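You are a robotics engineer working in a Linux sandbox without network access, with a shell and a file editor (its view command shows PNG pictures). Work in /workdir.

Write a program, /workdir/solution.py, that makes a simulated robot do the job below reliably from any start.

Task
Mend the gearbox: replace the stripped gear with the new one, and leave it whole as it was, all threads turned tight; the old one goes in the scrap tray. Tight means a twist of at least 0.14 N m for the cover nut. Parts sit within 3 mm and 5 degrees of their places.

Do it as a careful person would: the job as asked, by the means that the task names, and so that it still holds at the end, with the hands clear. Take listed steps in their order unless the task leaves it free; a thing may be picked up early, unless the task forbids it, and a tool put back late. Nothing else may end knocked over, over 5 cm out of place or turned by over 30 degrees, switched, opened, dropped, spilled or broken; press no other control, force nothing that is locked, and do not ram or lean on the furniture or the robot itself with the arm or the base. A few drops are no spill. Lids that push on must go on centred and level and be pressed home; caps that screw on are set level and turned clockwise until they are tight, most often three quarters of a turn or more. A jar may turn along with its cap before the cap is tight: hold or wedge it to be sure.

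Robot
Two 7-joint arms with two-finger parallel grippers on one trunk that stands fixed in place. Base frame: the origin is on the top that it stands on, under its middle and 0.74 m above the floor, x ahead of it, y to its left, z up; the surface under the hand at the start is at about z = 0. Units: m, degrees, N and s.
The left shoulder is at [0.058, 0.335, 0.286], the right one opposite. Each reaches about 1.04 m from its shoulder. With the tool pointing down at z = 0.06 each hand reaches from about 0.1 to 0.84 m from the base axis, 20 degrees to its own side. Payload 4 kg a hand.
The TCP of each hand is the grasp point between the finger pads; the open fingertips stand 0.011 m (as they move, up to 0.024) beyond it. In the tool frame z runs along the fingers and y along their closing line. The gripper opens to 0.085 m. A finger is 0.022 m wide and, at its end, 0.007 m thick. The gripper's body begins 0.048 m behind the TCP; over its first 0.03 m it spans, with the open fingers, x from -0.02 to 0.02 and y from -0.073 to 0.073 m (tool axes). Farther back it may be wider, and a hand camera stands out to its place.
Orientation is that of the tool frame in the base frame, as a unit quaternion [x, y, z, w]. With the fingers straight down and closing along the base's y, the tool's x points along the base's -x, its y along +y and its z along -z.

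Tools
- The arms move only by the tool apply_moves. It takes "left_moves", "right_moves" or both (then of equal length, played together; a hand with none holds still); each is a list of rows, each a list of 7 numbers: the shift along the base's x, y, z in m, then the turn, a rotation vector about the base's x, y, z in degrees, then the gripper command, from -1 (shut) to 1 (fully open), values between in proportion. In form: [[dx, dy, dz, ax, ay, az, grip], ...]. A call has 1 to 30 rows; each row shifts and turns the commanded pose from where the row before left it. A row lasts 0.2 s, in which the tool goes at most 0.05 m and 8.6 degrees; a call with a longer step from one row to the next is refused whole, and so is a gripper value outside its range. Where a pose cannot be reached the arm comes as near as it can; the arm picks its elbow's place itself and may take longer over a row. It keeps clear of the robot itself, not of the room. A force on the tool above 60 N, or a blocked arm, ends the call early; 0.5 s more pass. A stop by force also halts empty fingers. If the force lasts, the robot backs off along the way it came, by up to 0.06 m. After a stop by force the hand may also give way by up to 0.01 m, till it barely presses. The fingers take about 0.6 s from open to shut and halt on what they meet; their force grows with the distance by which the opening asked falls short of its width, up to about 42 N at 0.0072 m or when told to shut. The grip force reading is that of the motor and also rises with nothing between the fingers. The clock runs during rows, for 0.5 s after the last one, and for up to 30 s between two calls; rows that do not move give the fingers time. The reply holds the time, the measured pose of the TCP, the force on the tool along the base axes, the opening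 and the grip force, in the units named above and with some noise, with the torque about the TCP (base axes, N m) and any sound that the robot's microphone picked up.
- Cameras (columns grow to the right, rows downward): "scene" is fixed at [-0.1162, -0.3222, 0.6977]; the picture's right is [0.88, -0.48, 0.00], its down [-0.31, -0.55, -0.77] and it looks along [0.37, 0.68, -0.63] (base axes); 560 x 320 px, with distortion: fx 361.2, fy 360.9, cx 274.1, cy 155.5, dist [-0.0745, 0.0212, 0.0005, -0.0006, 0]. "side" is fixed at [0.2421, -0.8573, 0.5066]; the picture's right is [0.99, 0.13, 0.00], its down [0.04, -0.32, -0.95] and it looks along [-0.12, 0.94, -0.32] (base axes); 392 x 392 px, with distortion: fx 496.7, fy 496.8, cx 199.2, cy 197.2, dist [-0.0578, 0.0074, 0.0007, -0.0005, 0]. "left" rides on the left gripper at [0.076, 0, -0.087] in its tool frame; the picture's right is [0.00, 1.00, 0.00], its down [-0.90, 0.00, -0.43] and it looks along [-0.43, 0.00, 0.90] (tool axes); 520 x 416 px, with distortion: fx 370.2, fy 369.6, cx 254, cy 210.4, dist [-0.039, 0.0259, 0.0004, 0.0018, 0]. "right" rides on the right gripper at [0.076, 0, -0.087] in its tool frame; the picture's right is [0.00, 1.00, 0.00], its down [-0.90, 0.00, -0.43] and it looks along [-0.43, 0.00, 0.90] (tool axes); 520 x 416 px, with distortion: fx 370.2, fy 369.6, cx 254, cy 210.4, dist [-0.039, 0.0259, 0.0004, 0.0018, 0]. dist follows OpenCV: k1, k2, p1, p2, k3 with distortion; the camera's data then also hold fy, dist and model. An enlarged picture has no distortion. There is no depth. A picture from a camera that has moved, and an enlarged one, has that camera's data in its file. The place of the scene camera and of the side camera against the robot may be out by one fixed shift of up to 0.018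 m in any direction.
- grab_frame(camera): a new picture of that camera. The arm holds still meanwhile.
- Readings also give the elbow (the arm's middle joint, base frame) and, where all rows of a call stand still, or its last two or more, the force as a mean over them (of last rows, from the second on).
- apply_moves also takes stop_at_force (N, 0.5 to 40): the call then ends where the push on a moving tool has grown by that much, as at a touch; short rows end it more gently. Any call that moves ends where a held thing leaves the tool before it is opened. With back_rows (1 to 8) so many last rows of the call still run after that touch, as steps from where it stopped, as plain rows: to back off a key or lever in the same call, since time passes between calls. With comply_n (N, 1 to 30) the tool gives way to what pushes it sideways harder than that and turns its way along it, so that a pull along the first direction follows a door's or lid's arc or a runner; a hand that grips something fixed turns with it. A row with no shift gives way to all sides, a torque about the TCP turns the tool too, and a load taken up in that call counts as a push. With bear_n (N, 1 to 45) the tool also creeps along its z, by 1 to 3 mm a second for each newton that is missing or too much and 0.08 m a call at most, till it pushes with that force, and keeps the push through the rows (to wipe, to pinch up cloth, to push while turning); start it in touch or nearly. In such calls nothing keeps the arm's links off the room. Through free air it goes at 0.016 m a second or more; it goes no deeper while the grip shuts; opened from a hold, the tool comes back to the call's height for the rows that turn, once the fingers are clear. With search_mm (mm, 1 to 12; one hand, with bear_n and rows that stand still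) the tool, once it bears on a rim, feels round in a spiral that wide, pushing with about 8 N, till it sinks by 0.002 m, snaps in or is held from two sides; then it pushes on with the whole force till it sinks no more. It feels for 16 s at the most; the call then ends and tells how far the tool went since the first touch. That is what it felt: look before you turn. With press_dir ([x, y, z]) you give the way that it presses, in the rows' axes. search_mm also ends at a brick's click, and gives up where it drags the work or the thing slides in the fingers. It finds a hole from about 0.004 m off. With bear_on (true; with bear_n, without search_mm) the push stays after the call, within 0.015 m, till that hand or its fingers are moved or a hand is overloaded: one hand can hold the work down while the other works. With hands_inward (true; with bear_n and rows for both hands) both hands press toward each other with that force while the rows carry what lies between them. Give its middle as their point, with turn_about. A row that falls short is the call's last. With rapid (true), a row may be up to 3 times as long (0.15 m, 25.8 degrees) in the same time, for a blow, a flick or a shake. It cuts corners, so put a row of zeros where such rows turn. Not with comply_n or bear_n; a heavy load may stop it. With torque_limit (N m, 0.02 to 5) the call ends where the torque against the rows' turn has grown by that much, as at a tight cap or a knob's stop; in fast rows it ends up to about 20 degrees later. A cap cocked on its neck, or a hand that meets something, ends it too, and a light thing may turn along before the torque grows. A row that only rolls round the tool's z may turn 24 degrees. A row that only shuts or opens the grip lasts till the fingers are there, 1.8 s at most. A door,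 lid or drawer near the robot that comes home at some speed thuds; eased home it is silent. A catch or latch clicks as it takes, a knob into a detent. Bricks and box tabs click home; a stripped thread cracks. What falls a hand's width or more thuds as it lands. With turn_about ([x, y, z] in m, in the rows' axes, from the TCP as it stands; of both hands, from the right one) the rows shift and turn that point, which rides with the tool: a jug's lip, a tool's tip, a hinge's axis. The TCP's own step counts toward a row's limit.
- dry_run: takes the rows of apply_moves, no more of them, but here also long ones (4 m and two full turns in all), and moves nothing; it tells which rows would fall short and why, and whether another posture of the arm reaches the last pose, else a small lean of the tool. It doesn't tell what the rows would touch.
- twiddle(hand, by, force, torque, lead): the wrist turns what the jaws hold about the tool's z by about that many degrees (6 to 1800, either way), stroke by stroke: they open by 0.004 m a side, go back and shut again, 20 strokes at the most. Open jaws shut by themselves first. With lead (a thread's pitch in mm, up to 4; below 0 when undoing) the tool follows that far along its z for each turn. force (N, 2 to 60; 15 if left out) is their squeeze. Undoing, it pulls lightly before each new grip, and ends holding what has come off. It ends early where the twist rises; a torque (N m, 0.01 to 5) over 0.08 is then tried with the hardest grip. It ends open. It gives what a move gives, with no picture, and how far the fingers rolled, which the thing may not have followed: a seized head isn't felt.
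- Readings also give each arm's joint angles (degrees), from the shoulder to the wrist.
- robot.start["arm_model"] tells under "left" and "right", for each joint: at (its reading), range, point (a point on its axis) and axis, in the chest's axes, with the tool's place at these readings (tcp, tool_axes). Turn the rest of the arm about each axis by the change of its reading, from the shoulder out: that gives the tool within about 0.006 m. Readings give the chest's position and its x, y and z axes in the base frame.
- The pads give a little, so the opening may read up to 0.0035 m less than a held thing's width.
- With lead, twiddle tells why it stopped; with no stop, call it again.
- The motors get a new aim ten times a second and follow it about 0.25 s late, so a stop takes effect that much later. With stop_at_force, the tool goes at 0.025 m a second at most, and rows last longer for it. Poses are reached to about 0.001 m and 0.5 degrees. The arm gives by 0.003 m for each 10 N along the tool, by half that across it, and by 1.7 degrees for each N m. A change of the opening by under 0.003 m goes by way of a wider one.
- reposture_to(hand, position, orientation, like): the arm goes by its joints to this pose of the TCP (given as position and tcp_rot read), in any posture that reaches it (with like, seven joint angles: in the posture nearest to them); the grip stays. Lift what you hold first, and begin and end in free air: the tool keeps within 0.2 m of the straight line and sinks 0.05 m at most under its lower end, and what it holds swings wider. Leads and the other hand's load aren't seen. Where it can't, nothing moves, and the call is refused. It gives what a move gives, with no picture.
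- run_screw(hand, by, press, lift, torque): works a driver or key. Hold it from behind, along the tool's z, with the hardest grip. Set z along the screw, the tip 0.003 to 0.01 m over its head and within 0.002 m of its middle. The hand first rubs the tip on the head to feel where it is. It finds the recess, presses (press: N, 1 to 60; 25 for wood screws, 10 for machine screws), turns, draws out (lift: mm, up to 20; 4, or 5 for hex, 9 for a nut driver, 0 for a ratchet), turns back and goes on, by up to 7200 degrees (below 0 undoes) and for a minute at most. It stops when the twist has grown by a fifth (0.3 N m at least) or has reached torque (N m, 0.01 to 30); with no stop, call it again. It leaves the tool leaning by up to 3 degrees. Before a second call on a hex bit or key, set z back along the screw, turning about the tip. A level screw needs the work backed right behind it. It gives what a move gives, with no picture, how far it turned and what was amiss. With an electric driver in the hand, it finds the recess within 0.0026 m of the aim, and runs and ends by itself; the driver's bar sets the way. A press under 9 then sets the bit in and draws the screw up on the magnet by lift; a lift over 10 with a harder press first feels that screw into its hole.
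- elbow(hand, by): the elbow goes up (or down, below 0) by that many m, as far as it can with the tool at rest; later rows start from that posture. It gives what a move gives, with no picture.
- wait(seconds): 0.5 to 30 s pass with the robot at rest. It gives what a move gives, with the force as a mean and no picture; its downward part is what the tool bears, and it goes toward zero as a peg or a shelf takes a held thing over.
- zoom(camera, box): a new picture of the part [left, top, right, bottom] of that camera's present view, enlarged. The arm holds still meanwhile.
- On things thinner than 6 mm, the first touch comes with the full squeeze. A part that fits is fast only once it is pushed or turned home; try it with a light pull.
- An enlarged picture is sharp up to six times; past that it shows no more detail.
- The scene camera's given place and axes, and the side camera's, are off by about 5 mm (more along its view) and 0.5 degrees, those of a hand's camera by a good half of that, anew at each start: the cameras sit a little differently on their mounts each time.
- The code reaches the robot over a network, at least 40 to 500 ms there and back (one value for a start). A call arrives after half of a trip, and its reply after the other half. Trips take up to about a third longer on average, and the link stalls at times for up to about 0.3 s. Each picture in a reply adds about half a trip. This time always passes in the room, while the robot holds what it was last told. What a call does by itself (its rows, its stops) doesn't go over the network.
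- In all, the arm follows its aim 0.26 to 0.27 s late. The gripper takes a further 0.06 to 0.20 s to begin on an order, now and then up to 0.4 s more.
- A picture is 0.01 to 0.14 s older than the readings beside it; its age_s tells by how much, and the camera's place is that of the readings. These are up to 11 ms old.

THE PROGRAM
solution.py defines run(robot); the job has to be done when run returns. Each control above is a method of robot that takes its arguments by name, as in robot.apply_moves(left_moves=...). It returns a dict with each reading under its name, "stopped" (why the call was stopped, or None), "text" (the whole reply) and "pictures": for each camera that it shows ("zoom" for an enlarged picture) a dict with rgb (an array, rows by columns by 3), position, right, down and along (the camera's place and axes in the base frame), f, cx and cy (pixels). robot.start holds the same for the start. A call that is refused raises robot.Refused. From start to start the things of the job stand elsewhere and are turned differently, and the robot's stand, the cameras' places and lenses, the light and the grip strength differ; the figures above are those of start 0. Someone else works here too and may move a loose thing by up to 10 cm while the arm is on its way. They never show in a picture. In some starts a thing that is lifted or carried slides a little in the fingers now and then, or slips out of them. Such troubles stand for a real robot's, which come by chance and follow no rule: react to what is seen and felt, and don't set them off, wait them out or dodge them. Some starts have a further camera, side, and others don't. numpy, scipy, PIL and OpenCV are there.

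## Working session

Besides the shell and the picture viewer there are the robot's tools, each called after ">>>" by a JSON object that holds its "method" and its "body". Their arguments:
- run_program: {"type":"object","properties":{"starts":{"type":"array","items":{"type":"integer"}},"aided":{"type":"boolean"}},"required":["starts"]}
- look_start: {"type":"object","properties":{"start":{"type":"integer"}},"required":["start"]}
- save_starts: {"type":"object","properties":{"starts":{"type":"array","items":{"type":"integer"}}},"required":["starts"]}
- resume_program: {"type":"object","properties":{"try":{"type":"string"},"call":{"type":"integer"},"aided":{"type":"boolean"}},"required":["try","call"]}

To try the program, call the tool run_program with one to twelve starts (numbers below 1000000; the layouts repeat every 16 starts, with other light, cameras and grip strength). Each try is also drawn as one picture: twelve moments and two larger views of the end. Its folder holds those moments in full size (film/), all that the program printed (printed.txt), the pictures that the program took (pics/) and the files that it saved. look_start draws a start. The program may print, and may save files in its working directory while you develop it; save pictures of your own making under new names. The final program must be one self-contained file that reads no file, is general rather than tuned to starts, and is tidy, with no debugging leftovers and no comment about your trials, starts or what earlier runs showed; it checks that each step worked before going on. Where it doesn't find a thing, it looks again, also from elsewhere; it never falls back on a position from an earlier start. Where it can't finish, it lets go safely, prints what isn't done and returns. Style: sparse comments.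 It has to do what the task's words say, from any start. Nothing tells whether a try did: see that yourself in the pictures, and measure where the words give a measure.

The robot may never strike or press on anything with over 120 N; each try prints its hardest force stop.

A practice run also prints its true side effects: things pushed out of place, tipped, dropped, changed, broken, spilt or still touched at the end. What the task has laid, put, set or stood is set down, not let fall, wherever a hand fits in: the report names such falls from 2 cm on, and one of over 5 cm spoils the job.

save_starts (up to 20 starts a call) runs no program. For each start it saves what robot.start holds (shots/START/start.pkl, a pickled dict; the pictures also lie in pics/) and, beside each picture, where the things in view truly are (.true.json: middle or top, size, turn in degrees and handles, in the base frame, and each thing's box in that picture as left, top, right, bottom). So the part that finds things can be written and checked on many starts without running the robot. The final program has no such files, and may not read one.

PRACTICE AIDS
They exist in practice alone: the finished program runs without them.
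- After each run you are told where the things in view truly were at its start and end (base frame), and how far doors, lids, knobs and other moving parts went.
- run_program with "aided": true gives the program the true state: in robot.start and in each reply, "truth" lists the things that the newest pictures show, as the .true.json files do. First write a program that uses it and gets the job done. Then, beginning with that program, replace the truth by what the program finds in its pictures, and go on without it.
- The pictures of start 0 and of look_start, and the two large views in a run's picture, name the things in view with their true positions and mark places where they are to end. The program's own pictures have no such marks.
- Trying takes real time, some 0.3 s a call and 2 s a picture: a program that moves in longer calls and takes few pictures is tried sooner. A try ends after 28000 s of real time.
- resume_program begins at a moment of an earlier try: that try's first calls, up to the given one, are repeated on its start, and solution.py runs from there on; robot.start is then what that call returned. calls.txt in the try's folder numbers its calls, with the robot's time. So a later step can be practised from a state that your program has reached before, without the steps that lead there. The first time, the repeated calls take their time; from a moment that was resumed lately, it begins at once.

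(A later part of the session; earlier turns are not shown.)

```bash
cd /workdir; ls; wc -l src/*.py; cat dev/build.sh; ls runs | tail -5; cat src/a_base.py
```

```text
__pycache__
dev
pics
runs
shots
solution.py
src
start0
tmp
  415 src/a_base.py
  236 src/b_view.py
  146 src/c_sight.py
  956 src/d_job.py
 1753 total
#!/bin/bash
cd /workdir; cat src/a_base.py src/b_view.py src/c_sight.py src/d_job.py $@ dev/trace2.py dev/trace.py > solution.py; python3 -m py_compile solution.py
041_start44
041_start45
041_start47
041_start50
041_start52
"""Mends the gearbox with the right arm, guided by the camera on its hand."""
import math
from contextlib import suppress
from copy import copy
from dataclasses import dataclass, replace
from functools import cached_property
from itertools import islice, product

import cv2
import numpy as np
from scipy.spatial import ConvexHull
from scipy.spatial.transform import Rotation

UP = np.array([0.0, 0.0, 1.0])
RISE = np.array([0.0, 0.0, 1.0, 0.0, 0.0, 0.0])
DOWN = np.diag([-1.0, 1.0, -1.0])


class Trouble(Exception):
    """A step has failed and may be tried again."""


class NoWay(Trouble):
    """The hand cannot get where it is wanted."""


class Stuck(Exception):
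    """The job cannot go on."""


# Geometry

def turn(vector):
    return Rotation.from_rotvec(vector, degrees=True).as_matrix()


def attitude(yaw, lean=0.0, roll=0.0):
    """The tool's axes. A positive lean raises the camera's side; roll tips the closing line."""
    return turn([0, 0, yaw]) @ DOWN @ turn([roll, 0, 0]) @ turn([0, lean, 0])


def wrap(angle, period=360.0):
    return (angle + period / 2) % period - period / 2


def bearing(y, x):
    return math.degrees(math.atan2(y, x))


def distance(a, b):
    return float(np.linalg.norm(np.subtract(a, b)))


class Frame:
    def __init__(self, p=(0, 0, 0), R=None):
        self.p = np.array(p, float)
        self.R = np.eye(3) if R is None else np.array(R, float)

    @classmethod
    def upright(cls, p, heading=0.0):
        return cls(p, turn([0, 0, heading]))

    @classmethod
    def of_hand(cls, pose):
        return cls(pose[:3], attitude(*pose[3:]))

    @classmethod
    def of_camera(cls, picture):
        return cls(picture["position"], np.array([picture[axis] for axis in ("right", "down", "along")]).T)

    def __call__(self, points):
        return np.asarray(points, float) @ self.R.T + self.p

    def __mul__(self, other):
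        return Frame(self(other.p), self.R @ other.R)

    def inverse(self):
        return Frame(-self.p @ self.R, self.R.T)

    def nudged(self, step, axes):
        """Shifted (m) along the given axes and turned (radians) about them."""
        return Frame(self.p + axes @ step[:3], Rotation.from_rotvec(axes @ step[3:]).as_matrix() @ self.R)

    @property
    def heading(self):
        return bearing(-self.R[0, 1], self.R[1, 1])

    @property
    def tilt(self):
        return math.degrees(math.acos(np.clip(self.R[2, 2], -1, 1)))


def block(x, y, z, step=0.005):
    axes = [np.linspace(a, b, math.ceil(abs(b - a) / step) + 1) for a, b in (x, y, z)]
    return np.stack(np.meshgrid(*axes), -1).reshape(-1, 3)


def ring(radius, z, count=24):
    a = np.arange(count) * 2 * np.pi / count
    return np.stack([radius * np.cos(a), radius * np.sin(a), np.full(count, z)], 1)


def disc(radius):
    return cv2.getStructuringElement(cv2.MORPH_ELLIPSE, (2 * radius + 1,) * 2)


# Models of the things and of the hand

@dataclass(frozen=True, eq=False)
class Solid:
    """A convex piece of a thing, in one colour."""
    colour: str
    corners: np.ndarray


@dataclass(frozen=True)
class Hold:
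    """A way to grip a part."""
    width: float
    opening: float
    contact: float  # height on the part
    depth: float  # of the fingertips beyond that
    span: tuple  # the heights between which the pads can bear
    leeway: float = 0.0  # and how far along the part's length, either way


@dataclass(frozen=True, eq=False)
class Part:
    name: str
    shape: tuple
    holds: tuple = ()
    seat: tuple = (0, 0, 0)  # in the gearbox's axes
    entry: float = 0.0  # how far it is guided into its seat
    rests: tuple = (0,)  # tilts at which it lies still

    @cached_property
    def corners(self):
        return np.vstack([solid.corners for solid in self.shape])

    @cached_property
    def bodies(self):
        """The solids, without the flat marks on their faces."""
        return [solid for solid in self.shape if np.ptp(solid.corners[:, 2]) > 0]

    @cached_property
    def middle(self):
        return (self.corners.min(0) + self.corners.max(0)) / 2

    @cached_property
    def level(self):
        """The height of the first solid, by which the thing is sought."""
        return float(self.shape[0].corners[:, 2].mean())

    @cached_property
    def radius(self):
        return float(np.linalg.norm(self.corners - self.middle, axis=1).max())

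    @cached_property
    def points(self):
        main = self.shape[0].corners
        inner = block(*zip(0.75 * main.min(0)[:2], 0.75 * main.max(0)[:2]), (main[:, 2].min(),) * 2, 0.009)
        return np.vstack([self.corners[::2], inner])


def lathe(colour, *profile, at=(0, 0)):
    """A round solid from (radius, height) pairs in mm."""
    return Solid(colour, np.vstack([ring(r, z) + [*at, 0] for r, z in profile]) / 1000)


def slab(colour, length, width, corner, *heights):
    """A plate with round corners, in mm."""
    arc = ring(corner, 0, 16) @ turn([0, 0, 11.25])
    outline = arc + np.sign(arc) * [length / 2 - corner, width / 2 - corner, 0]
    return Solid(colour, np.vstack([outline + z * UP for z in heights]) / 1000)


def gear(name, colour, radius):
    shape = (lathe(colour, (radius, 13), (radius, 17.5)), lathe(colour, (5.9, 17.5), (5.9, 47), (4.9, 48)),
             lathe(colour, (4.9, 48)), lathe("steel", (2.5, 0), (2.5, 13)))
    holds = (Hold(0.012, 0.022, 0.039, 0.009, (0.019, 0.047)), Hold(radius / 500, 0.045, 0.0153, 0.007, (0.013, 0.0175)))
    return Part(name, shape, holds, (0.007, 0, 0.022), 0.012, (0, 37, 112))


OLD_GEAR = gear("stripped gear", "brown", 17.7)
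NEW_GEAR = gear("new gear", "white", 18.3)
SPINDLE = Part("spindle",
               (lathe("blue", (5, 42), (5, 57.3), (3.5, 59)), lathe("blue", (3.5, 59)), lathe("white", (5, 22), (5, 42)),
                lathe("dark", (13.8, 17), (13.8, 22)), lathe("white", (6.7, 7), (6.7, 17)), lathe("steel", (2, 0), (2, 7))),
               (Hold(0.01, 0.021, 0.048, 0.011, (0.023, 0.057)), Hold(0.0276, 0.036, 0.0195, 0.007, (0.017, 0.022))),
               (-0.017, 0, 0.027), 0.007, (0, 104))
COVER = Part("cover",
             (slab("grey", 96, 54.4, 12, 2, 6.8), slab("grey", 94.3, 52.7, 11.5, 8),
              *(lathe("hole", (r, 7.3), at=(x, 0)) for x, r in ((-17, 5.5), (7, 6.5), (38, 3.3)))),
             (Hold(0.054, 0.066, 0.0045, 0.0035, (0.0045, 0.0045), 0.036),), (0, 0, 0.054), 0.018)
NUT = Part("nut",
           (lathe("brass", (9.7, 3.7), (9.7, 14)), lathe("brass", (9.6, 14)), lathe("brass", (7.8, 0), (7.8, 3.7)),
            lathe("hole", (3.3, 13.8)), lathe("hole", (3.3, 0.2))),
           (Hold(0.02, 0.028, 0.008, 0.006, (0.004, 0.014)),), (0.038, 0, 0.062), 0.003, (0, 90, 180))
TRAY = Part("scrap tray", (slab("red", 100, 85, 10, 3, 25),))
GEARBOX = Part("gearbox", tuple(Solid(solid.colour, solid.corners + part.seat)
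                                for part in (SPINDLE, NUT, COVER) for solid in part.shape[:2]))
TRAY_SIZE, TRAY_HOLLOW, TRAY_FLOOR, TRAY_RIM = (0.1, 0.085), (0.084, 0.069), 0.004, 0.025
BASE_SIZE, HOUSING_SIZE, HOUSING_RIM = (0.137, 0.062), (0.094, 0.052), 0.054
STUD_TOP, PITCH = 0.071, 0.001
NUT_OFFSET = 0.002  # from the middle of the pads; it keeps the wrist off the left arm's column
HAND_CAMERA = (0.0763, 0.0, -0.0864)


def tip_reach(width):
    return float(np.interp(width, [0.02, 0.03, 0.04, 0.054, 0.07, 0.085],
                           [0.0243, 0.0237, 0.0224, 0.0201, 0.0164, 0.0112]))


def hand_points(width):
    tip, half = tip_reach(width), width / 2
    side = np.vstack([block((-0.011, 0.011), (half, half + 0.007), (tip - 0.006, tip), 0.006),
                      block((-0.011, 0.011), (half, half + 0.014), (tip - 0.035, tip - 0.011), 0.012),
                      block((-0.02, 0.02), (half, half + 0.03), (tip - 0.055, tip - 0.042), 0.014),
                      block((-0.02, 0.02), (0.0, 0.064 + 0.1 * width), (-0.08, -0.05), 0.016)])
    camera = [block((0.03, 0.1), (-0.025, 0.025), (-0.12, -0.08), 0.025),
              block((0.03, 0.085), (-0.048, 0.048), (-0.17, -0.14), 0.03)]
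    wrist = [ring(0.047, -z, 16) for z in np.arange(0.08, 0.37, 0.04)]
    return np.vstack([side, side * [1, -1, 1]] + camera + wrist)


def finger_pieces(width):
    tip, half = tip_reach(width), width / 2
    boxes = (((-0.011, 0.011), (half - 0.001, half + 0.009), (tip - 0.04, tip + 0.0005)),
             ((-0.012, 0.012), (half + 0.003, half + 0.018), (tip - 0.05, tip - 0.01)),
             ((-0.021, 0.021), (half + 0.004, half + 0.04), (tip - 0.065, tip - 0.04)))
    pieces = [block(*box, 1.0) for box in boxes]
    return pieces + [piece * [1, -1, 1] for piece in pieces]


class Terrain:
    """Heights of all that stands on the bench."""
    CELL, LOW, SHAPE = 0.002, np.array([-0.16, -0.3]), (330, 480)
    XY = LOW + CELL * np.stack(np.indices(SHAPE), -1)
    TALLEST = 0.27

    def __init__(self, bare):
        """Where the bench has not been seen, something is taken to rise steeply, and to go on rising towards the back."""
        _, labels, patches, _ = cv2.connectedComponentsWithStats(np.uint8(bare))
        unknown = cv2.morphologyEx(np.uint8(~bare | (patches[labels, cv2.CC_STAT_AREA] < 1500)), cv2.MORPH_OPEN, disc(2))
        depth = np.minimum(cv2.distanceTransform(unknown, cv2.DIST_L2, 5), 500)
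        back = self.SHAPE[0] - 40
        behind = np.arange(self.SHAPE[0])[:, None] - back + np.argmin(unknown[back::-1], 0)
        behind = cv2.dilate(np.float32(behind * unknown), np.ones((1, 11), np.uint8))
        self.height = np.float32(np.minimum(0.016 * unknown + 2 * self.CELL * np.maximum(depth, behind), self.TALLEST))
        self.grown = {}

    @classmethod
    def inside(cls, frame, size):
        return (np.abs((cls.XY - frame.p[:2]) @ turn([0, 0, frame.heading])[:2, :2]) <= np.array(size) / 2).all(-1)

    @classmethod
    def within(cls, centre, radius):
        return np.linalg.norm(cls.XY - centre[:2], axis=-1) <= radius

    def add(self, cells, top):
        self.height[cells] = np.maximum(self.height[cells], top)
        self.grown = {}

    def add_solid(self, corners):
        cells = ((self.XY >= corners[:, :2].min(0)) & (self.XY <= corners[:, :2].max(0))).all(-1)
        planes = ConvexHull(np.vstack([corners, corners * [1, 1, 0] - UP])).equations
        beyond = self.XY[cells] @ planes[:, :2].T + planes[:, 3]
        roof = planes[:, 2] > 0.01
        walls = np.abs(planes[:, 2]) <= 0.01
        self.add(cells, (-beyond[:, roof] / planes[roof, 2]).min(1) * (beyond[:, walls] <= 0).all(1))

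    def under(self, points, margin):
        """The height of all that stands within the margin of each point."""
        radius = round(margin / self.CELL)
        if radius not in self.grown:
            self.grown[radius] = cv2.dilate(self.height, disc(radius))
        index = np.clip(np.rint((points[..., :2] - self.LOW) / self.CELL).astype(int), 0, np.array(self.SHAPE) - 1)
        return self.grown[radius][index[..., 0], index[..., 1]]

    def gap(self, points, margin):
        return (points[..., 2] - self.under(points, margin)).min(-1)


# Motion

class Arm:
    """The right arm. A pose is x, y, z, yaw, lean and roll; the yaw counts on past half a turn."""

    def __init__(self, robot):
        self.robot, self.reply, self.command = robot, robot.start, 1.0
        self.left_model = robot.start["arm_model"]["left"]
        self.left_base = np.array(self.left_model["point"][0][:2])
        model = robot.start["arm_model"]["right"]
        shoulder, elbow, wrist = np.array(model["point"])[[1, 3, 5]]
        self.shoulder, self.wrist = shoulder + robot.start["chest position"], -distance(wrist, model["tcp"]) * UP
        self.span = distance(shoulder, elbow) + distance(elbow, wrist) - 0.008

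    @property
    def frame(self):
        return Frame(self.reply["right_position"], Rotation.from_quat(self.reply["right_tcp_rot"]).as_matrix())

    @property
    def pose(self):
        return self.pose_of(self.frame)

    @property
    def width(self):
        return self.reply["right_grip_width"]

    @property
    def stopped(self):
        return bool(self.reply["stopped"])

    def pose_of(self, frame):
        wrist, R = self.reply["right_joint angles"][6] - 100.0, frame.R
        return np.r_[frame.p, wrist + wrap(frame.heading - wrist), bearing(R[2, 0], -R[2, 2]),
                     bearing(-R[2, 1], math.hypot(R[0, 1], R[1, 1]))]

    def row(self, shift=(0, 0, 0), twist=0.0):
        return [*shift, 0, 0, twist, self.command]

    def stroke(self, angle, rise, step=12):
        """Rows that turn the hand about the nut between its pads."""
        shares = np.linspace(0, 1, max(1, math.ceil(abs(angle) / step)) + 1)
        path = [turn([0, 0, angle * share]) @ self.frame.R[:, 0] * NUT_OFFSET + rise * share * UP for share in shares]
        return [self.row(shift, angle * shares[1]) for shift in np.diff(path, axis=0)]

    def play(self, rows, **options):
        """Plays the rows; false if a stop or the arm's reach cut them short."""
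        rows = np.array(rows, float).tolist()
        for k in range(0, len(rows), 30):
            self.reply = self.robot.apply_moves(right_moves=rows[k:k + 30], **options)
            if self.stopped or "out of reach" in self.reply["text"]:
                return False
        return True

    def wait(self, seconds):
        self.reply = self.robot.wait(seconds=seconds)

    def set_opening(self, width):
        self.command = float(np.clip(width / 0.0425 - 1, -1, 1))

    def grip(self, width):
        before = self.command
        self.set_opening(width)
        if self.command != before:
            self.play([self.row()])

    def rows_through(self, poses, step, angle=8.0):
        rows, last = [], self.pose
        for pose in poses:
            change = np.asarray(pose, float) - last
            if rows and np.abs(change).max() < 1e-6:
                continue
            turning = math.hypot(change[3], change[4]) + abs(change[5])
            n = max(1, math.ceil(max(np.linalg.norm(change[:3]) / step, turning / angle)))
            turns = [attitude(*(last + change * k / n)[3:]) for k in range(n + 1)]
            rows += [[*(change[:3] / n), *Rotation.from_matrix(b @ a.T).as_rotvec(degrees=True), self.command]
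                     for a, b in zip(turns, turns[1:])]
            last = last + change
        return rows

    def follow(self, poses, step=0.03, **options):
        return self.play(self.rows_through(poses, step), **options)

    def shift(self, by, step=0.01, **options):
        n = max(1, math.ceil(np.linalg.norm(by) / step))
        return self.play([self.row(np.array(by) / n)] * n, **options)

    def settle(self, pose, tolerance=0.0007):
        for _ in range(4):
            error = pose[:3] - self.frame.p
            if np.linalg.norm(error * [1, 1, 0.6]) < tolerance:
                return
            self.shift(0.8 * error)

    def may_reach(self, pose, points=np.zeros((1, 3))):
        """A quick test: the arm is long enough, and the points on the hand miss the left arm's column."""
        hand = Frame.of_hand(pose)
        return (distance(hand(self.wrist), self.shoulder) < self.span
                and np.linalg.norm(hand(points)[:, :2] - self.left_base, axis=1).min() > 0.046)

    def reaches(self, poses):
        if not all(self.may_reach(pose) for pose in poses[1:]):
            return False
        for coarse in (1, 1.5, 2, 3, 5, 10):
            rows = np.array(self.rows_through(poses, 0.03 * coarse, 8.0 * coarse), float).tolist()
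            if len(rows) <= 30:
                break
        try:
            return "fall short" not in self.robot.dry_run(right_moves=rows)["text"]
        except self.robot.Refused:
            return False

    def left_turns(self, target):
        """The steps in which the left arm turns till it points away from the target."""
        away, hand = self.left_base - target[:2], self.reply["left_position"][:2] - self.left_base
        now, goal = bearing(hand[1], hand[0]), np.clip(bearing(away[1], away[0]) % 360, 85, 170)
        change = wrap(goal - now)
        return goal - np.linspace(change, 0, math.ceil(abs(change) / 45) + 1)[1:] if abs(change) > 12 else []

    def left_away(self, target):
        model = self.left_model
        for angle in self.left_turns(target):
            joints = [-float(angle), 15, 0, 80, 0, 85, -90]
            tool = Frame(self.reply["chest position"])
            for at, point, axis, value in zip(model["at"], model["point"], model["axis"], joints):
                Q = turn(np.array(axis) / np.linalg.norm(axis) * (value - at))
                tool = tool * Frame(point - Q @ point, Q)
            tool = tool * Frame(model["tcp"], np.array(model["tool_axes"]).T)
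            try:
                self.reply = self.robot.reposture_to(hand="left", position=tool.p.tolist(), like=joints,
                                                     orientation=Rotation.from_matrix(tool.R).as_quat().tolist())
            except self.robot.Refused:
                return
```

```bash
cd /workdir; cat src/b_view.py
```

```text
# Pictures

def ramp(value, low, high):
    return np.clip((value - low) / (high - low), 0, 1)


BENCH_TINT = np.array([-0.125, 0.0, -0.135])
COLOURS = {
    "bench": lambda r, b, light: ramp(-r - b, 0.06, 0.16) * ramp(b - r, 0.3, 0.15) * ramp(r - b, 0.45, 0.3),
    "blue": lambda r, b, light: ramp(b - r, 0.15, 0.5) * ramp(b, 0.1, 0.3),
    "brass": lambda r, b, light: ramp(-b, 0.25, 0.65) * ramp(r, -0.08, 0.02) * ramp(r, 0.65, 0.45),
    "brown": lambda r, b, light: ramp(r - b, 0.25, 0.55) * ramp(r, 0.0, 0.12) * ramp(r + b, 0.55, 0.25),
    "red": lambda r, b, light: ramp(r + b, 0.4, 0.7) * ramp(r, 0.5, 0.8),
    "white": lambda r, b, light: ramp(light, 0.1, 0.7) * ramp(np.hypot(r, b), 0.3, 0.15),
    "grey": lambda r, b, light: ramp(light, -0.3, 0.1) * ramp(r + b, -0.16, -0.04) * ramp(np.hypot(r, b), 0.3, 0.15),
    "dark": lambda r, b, light: ramp(light, 0.1, -0.3) * ramp(r + b, -0.16, -0.04) * ramp(np.hypot(r, b), 0.3, 0.15),
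}


def log_colours(rgb, blur):
    return np.log(cv2.GaussianBlur(rgb.astype(np.float32), (0, 0), blur) + 6)


def bench_colour(pictures):
    pixels = np.vstack([log_colours(picture["rgb"], 2)[::4, ::4].reshape(-1, 3) for picture in pictures])
    pixels = pixels[pixels[:, 1] > 3.6]
    green = 2 * pixels[:, 1] - pixels[:, 0] - pixels[:, 2]
    pixels = pixels[green > np.percentile(green, 70)]
    return np.median(pixels - pixels[:, 1:2], 0) + np.median(pixels[:, 1])


class View:
    """One picture of the hand's camera, with its colours referred to the bench's."""

    def __init__(self, picture, hiding, bench, mount, shift):
        rgb, self.f, self.time = picture["rgb"], picture["f"], picture["time"]
        self.centre = np.array([picture["cx"], picture["cy"]])
        if picture.get("dist") is not None:
            lens = np.array([[self.f, 0, self.centre[0]], [0, picture["fy"], self.centre[1]], [0, 0, 1]])
            plain = lens.copy()
            plain[1, 1] = self.f
            rgb = cv2.undistort(rgb, lens, np.array(picture["dist"]), None, plain)
        self.rgb, self.size, self.mount = rgb, np.array(rgb.shape[1::-1]), mount
        self.given = Frame(-shift) * Frame.of_camera(picture)
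        self.log = log_colours(rgb, 1.0) - (bench - BENCH_TINT).astype(np.float32)
        self.maps = {}
        self.clear = np.zeros(rgb.shape[:2], np.uint8)
        self.clear[3:-3, 3:-3] = 1
        for corners in hiding:
            outline = np.clip(self.project(corners), -3000, 3000).astype(np.int32)
            cv2.fillConvexPoly(self.clear, cv2.convexHull(outline), 0)

    @property
    def camera(self):
        return self.given.nudged(self.mount, self.given.R)

    def over(self, ground):
        """The same view, with all that stands on that ground blanked out."""
        camera, view = self.camera, copy(self)
        rays = np.dstack([(np.indices(self.size).T - self.centre) / self.f, np.ones(self.clear.shape)]) @ camera.R.T
        rays /= np.minimum(rays[..., 2:], -0.05)
        view.maps, view.clear = {}, self.clear.copy()
        for z in (0.005, 0.02, 0.035, 0.05):
            view.clear &= ground.under(camera.p + (z - camera.p[2]) * rays, 0) < z
        return view

    def project(self, points, camera=None):
        local = (camera or self.camera).inverse()(points)
        return local[..., :2] / np.maximum(local[..., 2:], 0.005) * self.f + self.centre

    def pick(self, image, pixels):
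        index = np.clip(np.rint(pixels), 0, self.size - 1).astype(int)
        return image[index[..., 1], index[..., 0]]

    def blend(self, image, pixels):
        return cv2.remap(image, pixels.astype(np.float32), None, cv2.INTER_LINEAR, borderMode=cv2.BORDER_REPLICATE)

    def likeness(self, colour):
        if colour not in self.maps:
            log = cv2.GaussianBlur(self.log, (0, 0), 1.5) if colour == "bench" else self.log
            light = log[..., 1]
            self.maps[colour] = COLOURS[colour](log[..., 0] - light, log[..., 2] - light, light).astype(np.float32)
        return self.maps[colour]

    def evidence(self, colour, size):
        """How much more a pixel has the colour than its surroundings have."""
        if (colour, size) not in self.maps:
            like = self.likeness(colour) * self.clear
            spread = size * self.f / self.camera.p[2]
            around = cv2.blur(like, (int(3 * spread) | 1,) * 2) / (cv2.blur(np.float32(self.clear), (int(3 * spread) | 1,) * 2) + 1e-3)
            self.maps[colour, size] = (cv2.GaussianBlur(like, (0, 0), 0.0015 * self.f / self.camera.p[2]) - 0.8 * around) * self.clear
        return self.maps[colour, size]

    def outline(self, shape, frame, spacing=0.0012):
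        """Points on the visible outlines of a shape, in its own axes, with their normals in the picture."""
        eye = frame.inverse()(self.camera.p)[2]
        order = sorted(shape, key=lambda s: max(s.corners[:, 2].min() - eye, eye - s.corners[:, 2].max())
                       - 0.002 * (s.colour == "hole") + 1e-4 * np.ptp(s.corners[:, 2]))
        flat = [self.project(frame(solid.corners)) for solid in order]
        hulls = [cv2.convexHull(pixels.astype(np.float32), returnPoints=False)[:, 0] for pixels in flat]
        scale = self.f / np.linalg.norm(self.camera.p - frame.p)
        sides = []
        for pixels, hull in zip(flat, hulls):
            side = pixels[np.roll(hull, -1)] - pixels[hull]
            length = np.linalg.norm(side, axis=1) + 1e-9
            sides.append((length, side[:, ::-1] * [1, -1] / length[:, None]))
        found = []
        for k, (solid, hull, (length, normals)) in enumerate(zip(order, hulls, sides)):
            ends = np.r_[0, np.cumsum(length)]
            along = np.arange(0, ends[-1], spacing * scale)
            side = np.searchsorted(ends, along, "right") - 1
            share = ((along - ends[side]) / length[side])[:, None]
            points = solid.corners[hull[side]] * (1 - share) + solid.corners[np.roll(hull, -1)[side]] * share
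            pixels = self.project(frame(points))
            seen = self.pick(self.clear, pixels) > 0
            for j in range(k):
                seen &= ((pixels[:, None] - flat[j][hulls[j]]) * sides[j][1]).sum(-1).max(1) > 0.0004 * scale
            found.append((solid.colour, points[seen], normals[side][seen]))
        return [piece for piece in found if len(piece[1])]

    def edges(self, shape, frame, offsets):
        """Outline points, their normals in pixels per metre, and how edge-like the picture is at offsets along these."""
        found = []
        for colour, points, normals in self.outline(shape, frame):
            world = frame(points)
            normals = normals * (self.f / self.camera.inverse()(world)[:, 2:])
            line = self.project(world)[:, None] + normals[:, None] * offsets[:, None]
            gap = normals[:, None] * max(0.0003, offsets[1] - offsets[0])
            taps = [line + side * normals[:, None, ::-1] * [1, -1] for side in (-0.001, 0, 0.001)]
            step = sum(self.blend(self.log, tap - gap) - self.blend(self.log, tap + gap) for tap in taps) / 3
            contrast = np.abs(step.mean(-1)) + 2 * np.ptp(step, axis=-1)
            window = np.ones((1, 2 * min(15, math.ceil(0.0012 / (offsets[1] - offsets[0]))) + 1), np.uint8)
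            strength = contrast / (cv2.dilate(contrast, window) + 0.15)
            if colour == "hole":
                strength *= np.where(step.mean(-1) < 0, 0.9, 0.5)
            elif colour == "steel":
                strength *= 0.8
            else:
                like = self.likeness(colour)
                fall = sum(self.blend(like, tap - 3 * gap) - self.blend(like, tap + 3 * gap) for tap in taps) / 3
                strength *= 0.6 + 0.4 * np.clip(1.5 * fall, -1, 1)
            found.append((points, normals, strength * self.pick(self.clear, line)))
        return [np.vstack(column) for column in zip(*found)]


def align(shape, frame, views, slack, reaches, mount_slack=None, axes=np.eye(3)):
    """Fits a shape's outlines to the pictures. Slack: how far each of its six coordinates may be expected to move."""
    slack = np.r_[slack, np.zeros(6) if mount_slack is None else mount_slack]
    free, total, nudge = np.flatnonzero(slack), np.zeros(12), np.eye(6) * 1e-5
    for reach in reaches:
        offsets = np.linspace(-reach, reach, 31)
        slopes, strengths = [], []
        for view in views:
            found = view.edges(shape, frame, offsets)
            if not found:
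                continue
            points, normals, strength = found
            start = view.project(frame(points))
            moved = [view.project(frame.nudged(nudge[k], axes)(points)) if k < 6 else
                     view.project(frame(points), view.camera.nudged(nudge[k - 6], view.given.R)) for k in free]
            slopes.append(((np.array(moved) - start) * normals).sum(-1).T / (normals ** 2).sum(1, keepdims=True) / 1e-5)
            strengths.append(strength)
        if not slopes:
            return frame, 0.0
        slope, strength, step = np.vstack(slopes), np.vstack(strengths) ** 2, np.zeros(len(free))
        for blur in reach * np.geomspace(0.45, 0.15, 10):
            weights = strength * np.exp(-0.5 * ((offsets - (slope @ step)[:, None]) / blur) ** 2)
            mass = weights.sum(1)
            aim = weights @ offsets / (mass + 1e-9)
            trust = mass / (mass + 0.2) / (3 * blur) ** 2
            stiffness = slope.T @ (slope * trust[:, None]) + np.diag(slack[free] ** -2)
            step = np.linalg.solve(stiffness, slope.T @ (trust * aim) - total[free] / slack[free] ** 2)
        change = np.zeros(12)
        change[free] = step
        total += change
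        frame = frame.nudged(change[:6], axes)
        views[0].mount += change[6:]
    near = np.abs(offsets - (slope @ step)[:, None]) < 0.0005
    return frame, float(np.sqrt((strength * near).max(1)).mean())


def body_points(shape):
    """Points spread through the coloured solids, by colour."""
    random, found = np.random.default_rng(0), []
    for solid in shape:
        if solid.colour in COLOURS and np.ptp(solid.corners[:, 2]) > 0:
            middle = solid.corners.mean(0)
            corners = solid.corners[random.permutation(len(solid.corners))[:20]]
            found.append((solid.colour, middle + (corners - middle) * random.uniform(0.55, 0.92, (20, 1))))
    return found


def colour_match(views, colour, size, points):
    """Mean evidence for a colour at the points, over the views that show them."""
    total, count = 0.0, 0.6
    for view in views:
        pixels = view.project(points)
        total, count = total + view.pick(view.evidence(colour, size), pixels), count + view.pick(view.clear, pixels)
    return total / count


def poses_by_colour(shape, views, spots, count, rests):
    """Likely poses of a shape that covers one of the spots, at one of the given tilts or, if there are none, at any."""
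    random, groups, free = np.random.default_rng(0), body_points(shape), not rests
    anchor = shape[0].corners.mean(0)
    corners = np.vstack([solid.corners for solid in shape]) - anchor
    coloured = np.vstack([points for colour, points in groups if colour == shape[0].colour]) - anchor
    size = round(float(np.ptp(corners, axis=0).max()) / 2, 3)
    probes = np.vstack([ring(0.3 * np.ptp(shape[0].corners[:, 1]), 0, 6), np.zeros(3)])
    planes = [turn([0, 0, 0])] + [turn([0, 0, heading]) @ turn([0, 90, 0]) for heading in (0, 45, 90, 135) if rests != (0,)]
    value = np.max([colour_match(views, shape[0].colour, size, spots[:, None] + probes @ R.T).mean(1) for R in planes], 0)
    for _ in range(count):
        spot = spots[value.argmax()]
        if value.max() < 0.08:
            return
        value[np.linalg.norm(spots - spot, axis=1) < 0.012 + size / 2] = 0
        if free:
            turns = Rotation.from_quat(random.normal(size=(2000, 4)))
        else:
            turns = Rotation.from_euler("yz", np.c_[random.choice(rests, 2000), random.uniform(0, 360, 2000)], degrees=True)
        at = spot - turns.apply(random.choice(coloured, 2000)) + random.normal(0, 0.15 * size, (2000, 3))
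        if not free:
            at[:, 2] = spot[2] + corners[:, 2].min() - (turns.as_matrix()[:, 2] @ corners.T).min(1)
        for spread in np.geomspace(1, 0.1, 8):
            R = turns.as_matrix().transpose(0, 2, 1)
            clouds = [(points - anchor) @ R + at[:, None] for _, points in groups]
            score = np.mean([colour_match(views, colour, size, cloud).mean(1) for (colour, _), cloud in zip(groups, clouds)], 0)
            score += 30 * np.minimum(0, np.min([cloud[..., 2].min(1) for cloud in clouds], 0))
            best = np.argsort(-score)[:40]
            frame = Frame(at[best[0]], R[best[0]].T) * Frame(-anchor)
            parents, fresh = np.tile(best, 12), spread * (np.arange(480) >= 40)[:, None]
            at = at[parents] + fresh * random.normal(0, 0.005, (480, 3)) * [1, 1, free]
            turns = Rotation.from_rotvec(fresh * random.normal(0, 0.3, (480, 3)) * [free, free, 1]) * turns[parents]
        yield frame, float(score[best[0]])
```

```bash
cd /workdir; cat src/c_sight.py
```

```text
class Sight:
    """What the hand's camera can tell. Scores run from 0 to 1."""
    COARSE, FINE = (0.008, 0.005, 0.003), (0.007, 0.004, 0.002, 0.0012)
    PINNED = (0.0003, 0.0003, 0, 0.07, 0.07, 0)

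    def __init__(self, robot, arm):
        self.robot, self.arm = robot, arm
        self.mount, self.shift, self.bench, self.time = np.zeros(6), np.zeros(3), None, 0.0
        self.lens = robot.start["pictures"]["right"]
        self.eye = arm.frame.inverse() * Frame.of_camera(self.lens)

    def snap(self, point=None, half=0.0, load=()):
        """A picture, enlarged round the point if one is given, with the hand's place and what hides the view."""
        hand = self.arm.frame
        hiding = [hand(piece) for piece in (*finger_pieces(self.arm.width), *load)]
        if point is not None:
            local, size = (hand * self.eye).inverse()(point), np.array(self.lens["rgb"].shape[1::-1])
            scale = self.lens["f"] / max(local[2], 0.05)
            extent = np.minimum(half * scale * np.array([1.25, 1.0]), size / 2)
            centre = np.clip(local[:2] * scale + [self.lens["cx"], self.lens["cy"]], extent, size - extent)
            box = [int(value) for value in np.r_[centre - extent, centre + extent]]
            reply = self.robot.zoom(camera="right", box=box)
        else:
            reply = self.robot.grab_frame(camera="right")
        self.time = reply["time_s"]
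        return {**reply["pictures"]["right" if point is None else "zoom"], "time": self.time}, hand, hiding

    def views(self, shots):
        if self.bench is None and shots:
            self.bench = bench_colour([picture for picture, _, _ in shots])
            self.shift = np.mean([picture["position"] - hand(HAND_CAMERA) for picture, hand, _ in shots], 0)
        return [View(picture, hiding, self.bench, self.mount, self.shift) for picture, _, hiding in shots]

    def close_up(self, part, frame, margin, load=()):
        return self.views([self.snap(frame(part.middle), part.radius + margin, load)])

    @staticmethod
    def bare_bench(views):
        cells = np.dstack([Terrain.XY, np.zeros(Terrain.SHAPE)])
        bare = np.zeros(Terrain.SHAPE, bool)
        for view in views:
            seen = view.pick(view.likeness("bench") * view.clear, view.project(cells)) > 0.5
            bare |= cv2.morphologyEx(np.uint8(seen), cv2.MORPH_OPEN, disc(2)) > 0
        return bare

    @staticmethod
    def search(part, views, spots, count, rests, reaches=FINE):
        """Where the thing may be, best first, as (frame, score of its outline, score of its colours)."""
        slack = [0.01, 0.01, 0, 0, 0, 0.1] if rests else [0.01, 0.01, 0.01, 0.3, 0.3, 0.3]
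        flips = {COVER: ([0, 0, 180], [180, 0, 0], [0, 180, 0]), NUT: ([180, 0, 0],)}.get(part, ())
        anchor, found = Frame(part.shape[0].corners.mean(0)), []
        for frame, colour in poses_by_colour(part.shape, views, spots, count, rests):
            starts = [frame] + [frame * anchor * Frame(R=turn(flip)) * anchor.inverse() for flip in flips if not rests or flip[2]]
            fits = [align(part.shape, start, views, slack, reaches) for start in starts if part is not COVER or start.tilt <= 90]
            fits = [(frame, score * (frame(part.corners)[:, 2].min() > -0.008)) for frame, score in fits]
            found.append((*max(fits, key=lambda fit: fit[1]), colour))
        return sorted(found, key=lambda item: -item[1] * item[2])

    @staticmethod
    def resting(part, views, near, floor):
        """The best fit among the ways in which the part could lie on a floor; these get the benefit of the doubt."""
        middle, fits = part.middle, {}
        first = near.heading if part is COVER else bearing(near.R[1, 2], near.R[0, 2])
        for rest in part.rests:
            for heading in range(0, 360, 45 if rest % 180 else 180 if part is COVER else 360):
                R = turn([0, 0, first + heading]) @ turn([0, rest, 0])
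                start = Frame([*(near(middle) - R @ middle)[:2], floor - (part.corners @ R[2]).min(initial=0)], R)
                frame, score = align(part.shape, start, views, [0.01, 0.01, 0.0007, 0.01, 0.01, 0.3], Sight.FINE)
                fits[rest, heading] = Frame((start(middle) - frame(middle)) * UP) * frame, score
        best = max(fits, key=lambda key: fits[key][1])
        frame, score = fits[best]
        # The nut on its head differs only by the faint edge of its collar.
        if part is NUT and best == (0, 0) and fits[180, 0][1] > score - 0.14:
            return fits[180, 0][0], score + 0.08
        return frame, score + 0.03

    def lying(self, part, view, ground, spots):
        """The place and score of a thing that rests on the open bench, from one view."""
        guesses = sorted(poses_by_colour(part.shape, [view.over(ground)], spots, 3, part.rests), key=lambda guess: -guess[1])
        frames = [frame for frame, colour in guesses if colour > 0.2]
        others = [frame for frame in frames if distance(frame(part.middle), frames[0](part.middle)) > 0.03]
        fits = [(None, 0.0)]
        for frame in frames[:1] + others[:1]:
            if fits[-1][1] < 0.4:
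                fits.append(self.resting(part, [view], frame, 0.0))
        return max(fits, key=lambda fit: fit[1])

    def look(self, part, guess, pinned=False, load=()):
        """The place of a thing close to where it is expected, or None. A pinned one can only lean."""
        broad = part in (COVER, TRAY)
        views = self.close_up(part, guess, 0.025 if broad else 0.015, load)
        if pinned:
            slack, enough = np.array(self.PINNED), 0.2
        elif min(abs(guess.tilt - rest) for rest in part.rests) > 4:
            slack, enough = np.array([0.005, 0.005, 0.001, 0.02, 0.02, 0.1]), 0.33
        else:
            slack, enough = np.array([0.005, 0.005, 0, 0, 0, 0.1 * (broad or 20 < guess.tilt < 160)]), 0.42
        fits = [align(part.shape, guess, views, slack, self.FINE)]
        if broad and guess.tilt < 1 and abs(guess.p[2]) < 0.003:
            spots = guess(part.level * UP) + block((-0.04, 0.04), (-0.04, 0.04), (0, 0), 0.004)
            fits += [(frame, score - 0.04) for frame, score, _ in self.search(part, views, spots, 1, (0,))]
        for x, y, _ in ring(1.0, 0, 6):
            if max(score for _, score in fits) < 0.5:
                start = guess.nudged(slack * [x, y, 0, x, y, 0], np.eye(3))
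                fits.append(align(part.shape, start, views, slack, self.FINE))
        frame, score = max(fits, key=lambda fit: fit[1])
        note('look', part.name, '%.2f' % score, ERR(part, frame))
        return frame if score > enough else None

    def held(self, part, grasp, lifted):
        """The part's place in the hand, or None. Only once it is lifted can it have slid down."""
        hand = self.arm.frame
        guess, axes = hand * grasp, attitude(hand.heading)
        views = self.close_up(part, guess, 0.008)
        slack = np.array([0.0003, 0.0002, 0.005, 0, 0.02, 0] if lifted else [0.001, 0.0002, 0.0002, 0, 0.01, 0])
        slack[5] = 0.01 * (part is COVER)
        frame, score = guess, -1.0
        for slide in (0, 0.004, 0.008, 0.012, -0.004) if lifted else (0,):
            other, other_score = align(part.shape, Frame(-slide * UP) * guess, views, slack, self.FINE[1:], axes=axes)
            if other_score > score + 0.04:
                frame, score = other, other_score
        if (guess.p - frame.p)[2] < 0.0015:
            frame = Frame((guess.p - frame.p) * UP) * frame
        note('held', part.name, '%.2f' % score, ERR(part, frame), 'change', np.round(1000 * axes.T @ (frame.p - guess.p), 1))
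        return hand.inverse() * frame if score > 0.33 else None

    def watch(self, part, frame, ground, load):
        """Waits till a thing has stopped rolling; gives its place, and its velocity if it still creeps along."""
        for _ in range(10):
            views = self.close_up(part, frame, 0.06, load)
            self.arm.wait(1.5)
            views += self.close_up(part, frame, 0.06, load)
            spots = frame(part.middle) * [1, 1, 0] + block((-0.07, 0.07), (-0.07, 0.07), (part.level,) * 2, 0.004)
            seen, score = self.lying(part, views[1], ground, spots)
            note('watch', '%.2f' % score, seen and ERR(part, seen))
            if score < 0.33:
                break
            (before, then), (after, now) = (align(part.shape, seen, [view], [0.01, 0.01, 0, 0, 0, 0.02], self.FINE) for view in views)
            velocity = (after(part.middle) - before(part.middle)) / (views[1].time - views[0].time)
            note('velocity', 1000 * velocity, '%.2f %.2f' % (then, now))
            if then > 0.85 * now:
                return (seen, velocity) if np.linalg.norm(velocity) > 0.0005 else (frame, None)
            frame = seen
        return frame, None
```

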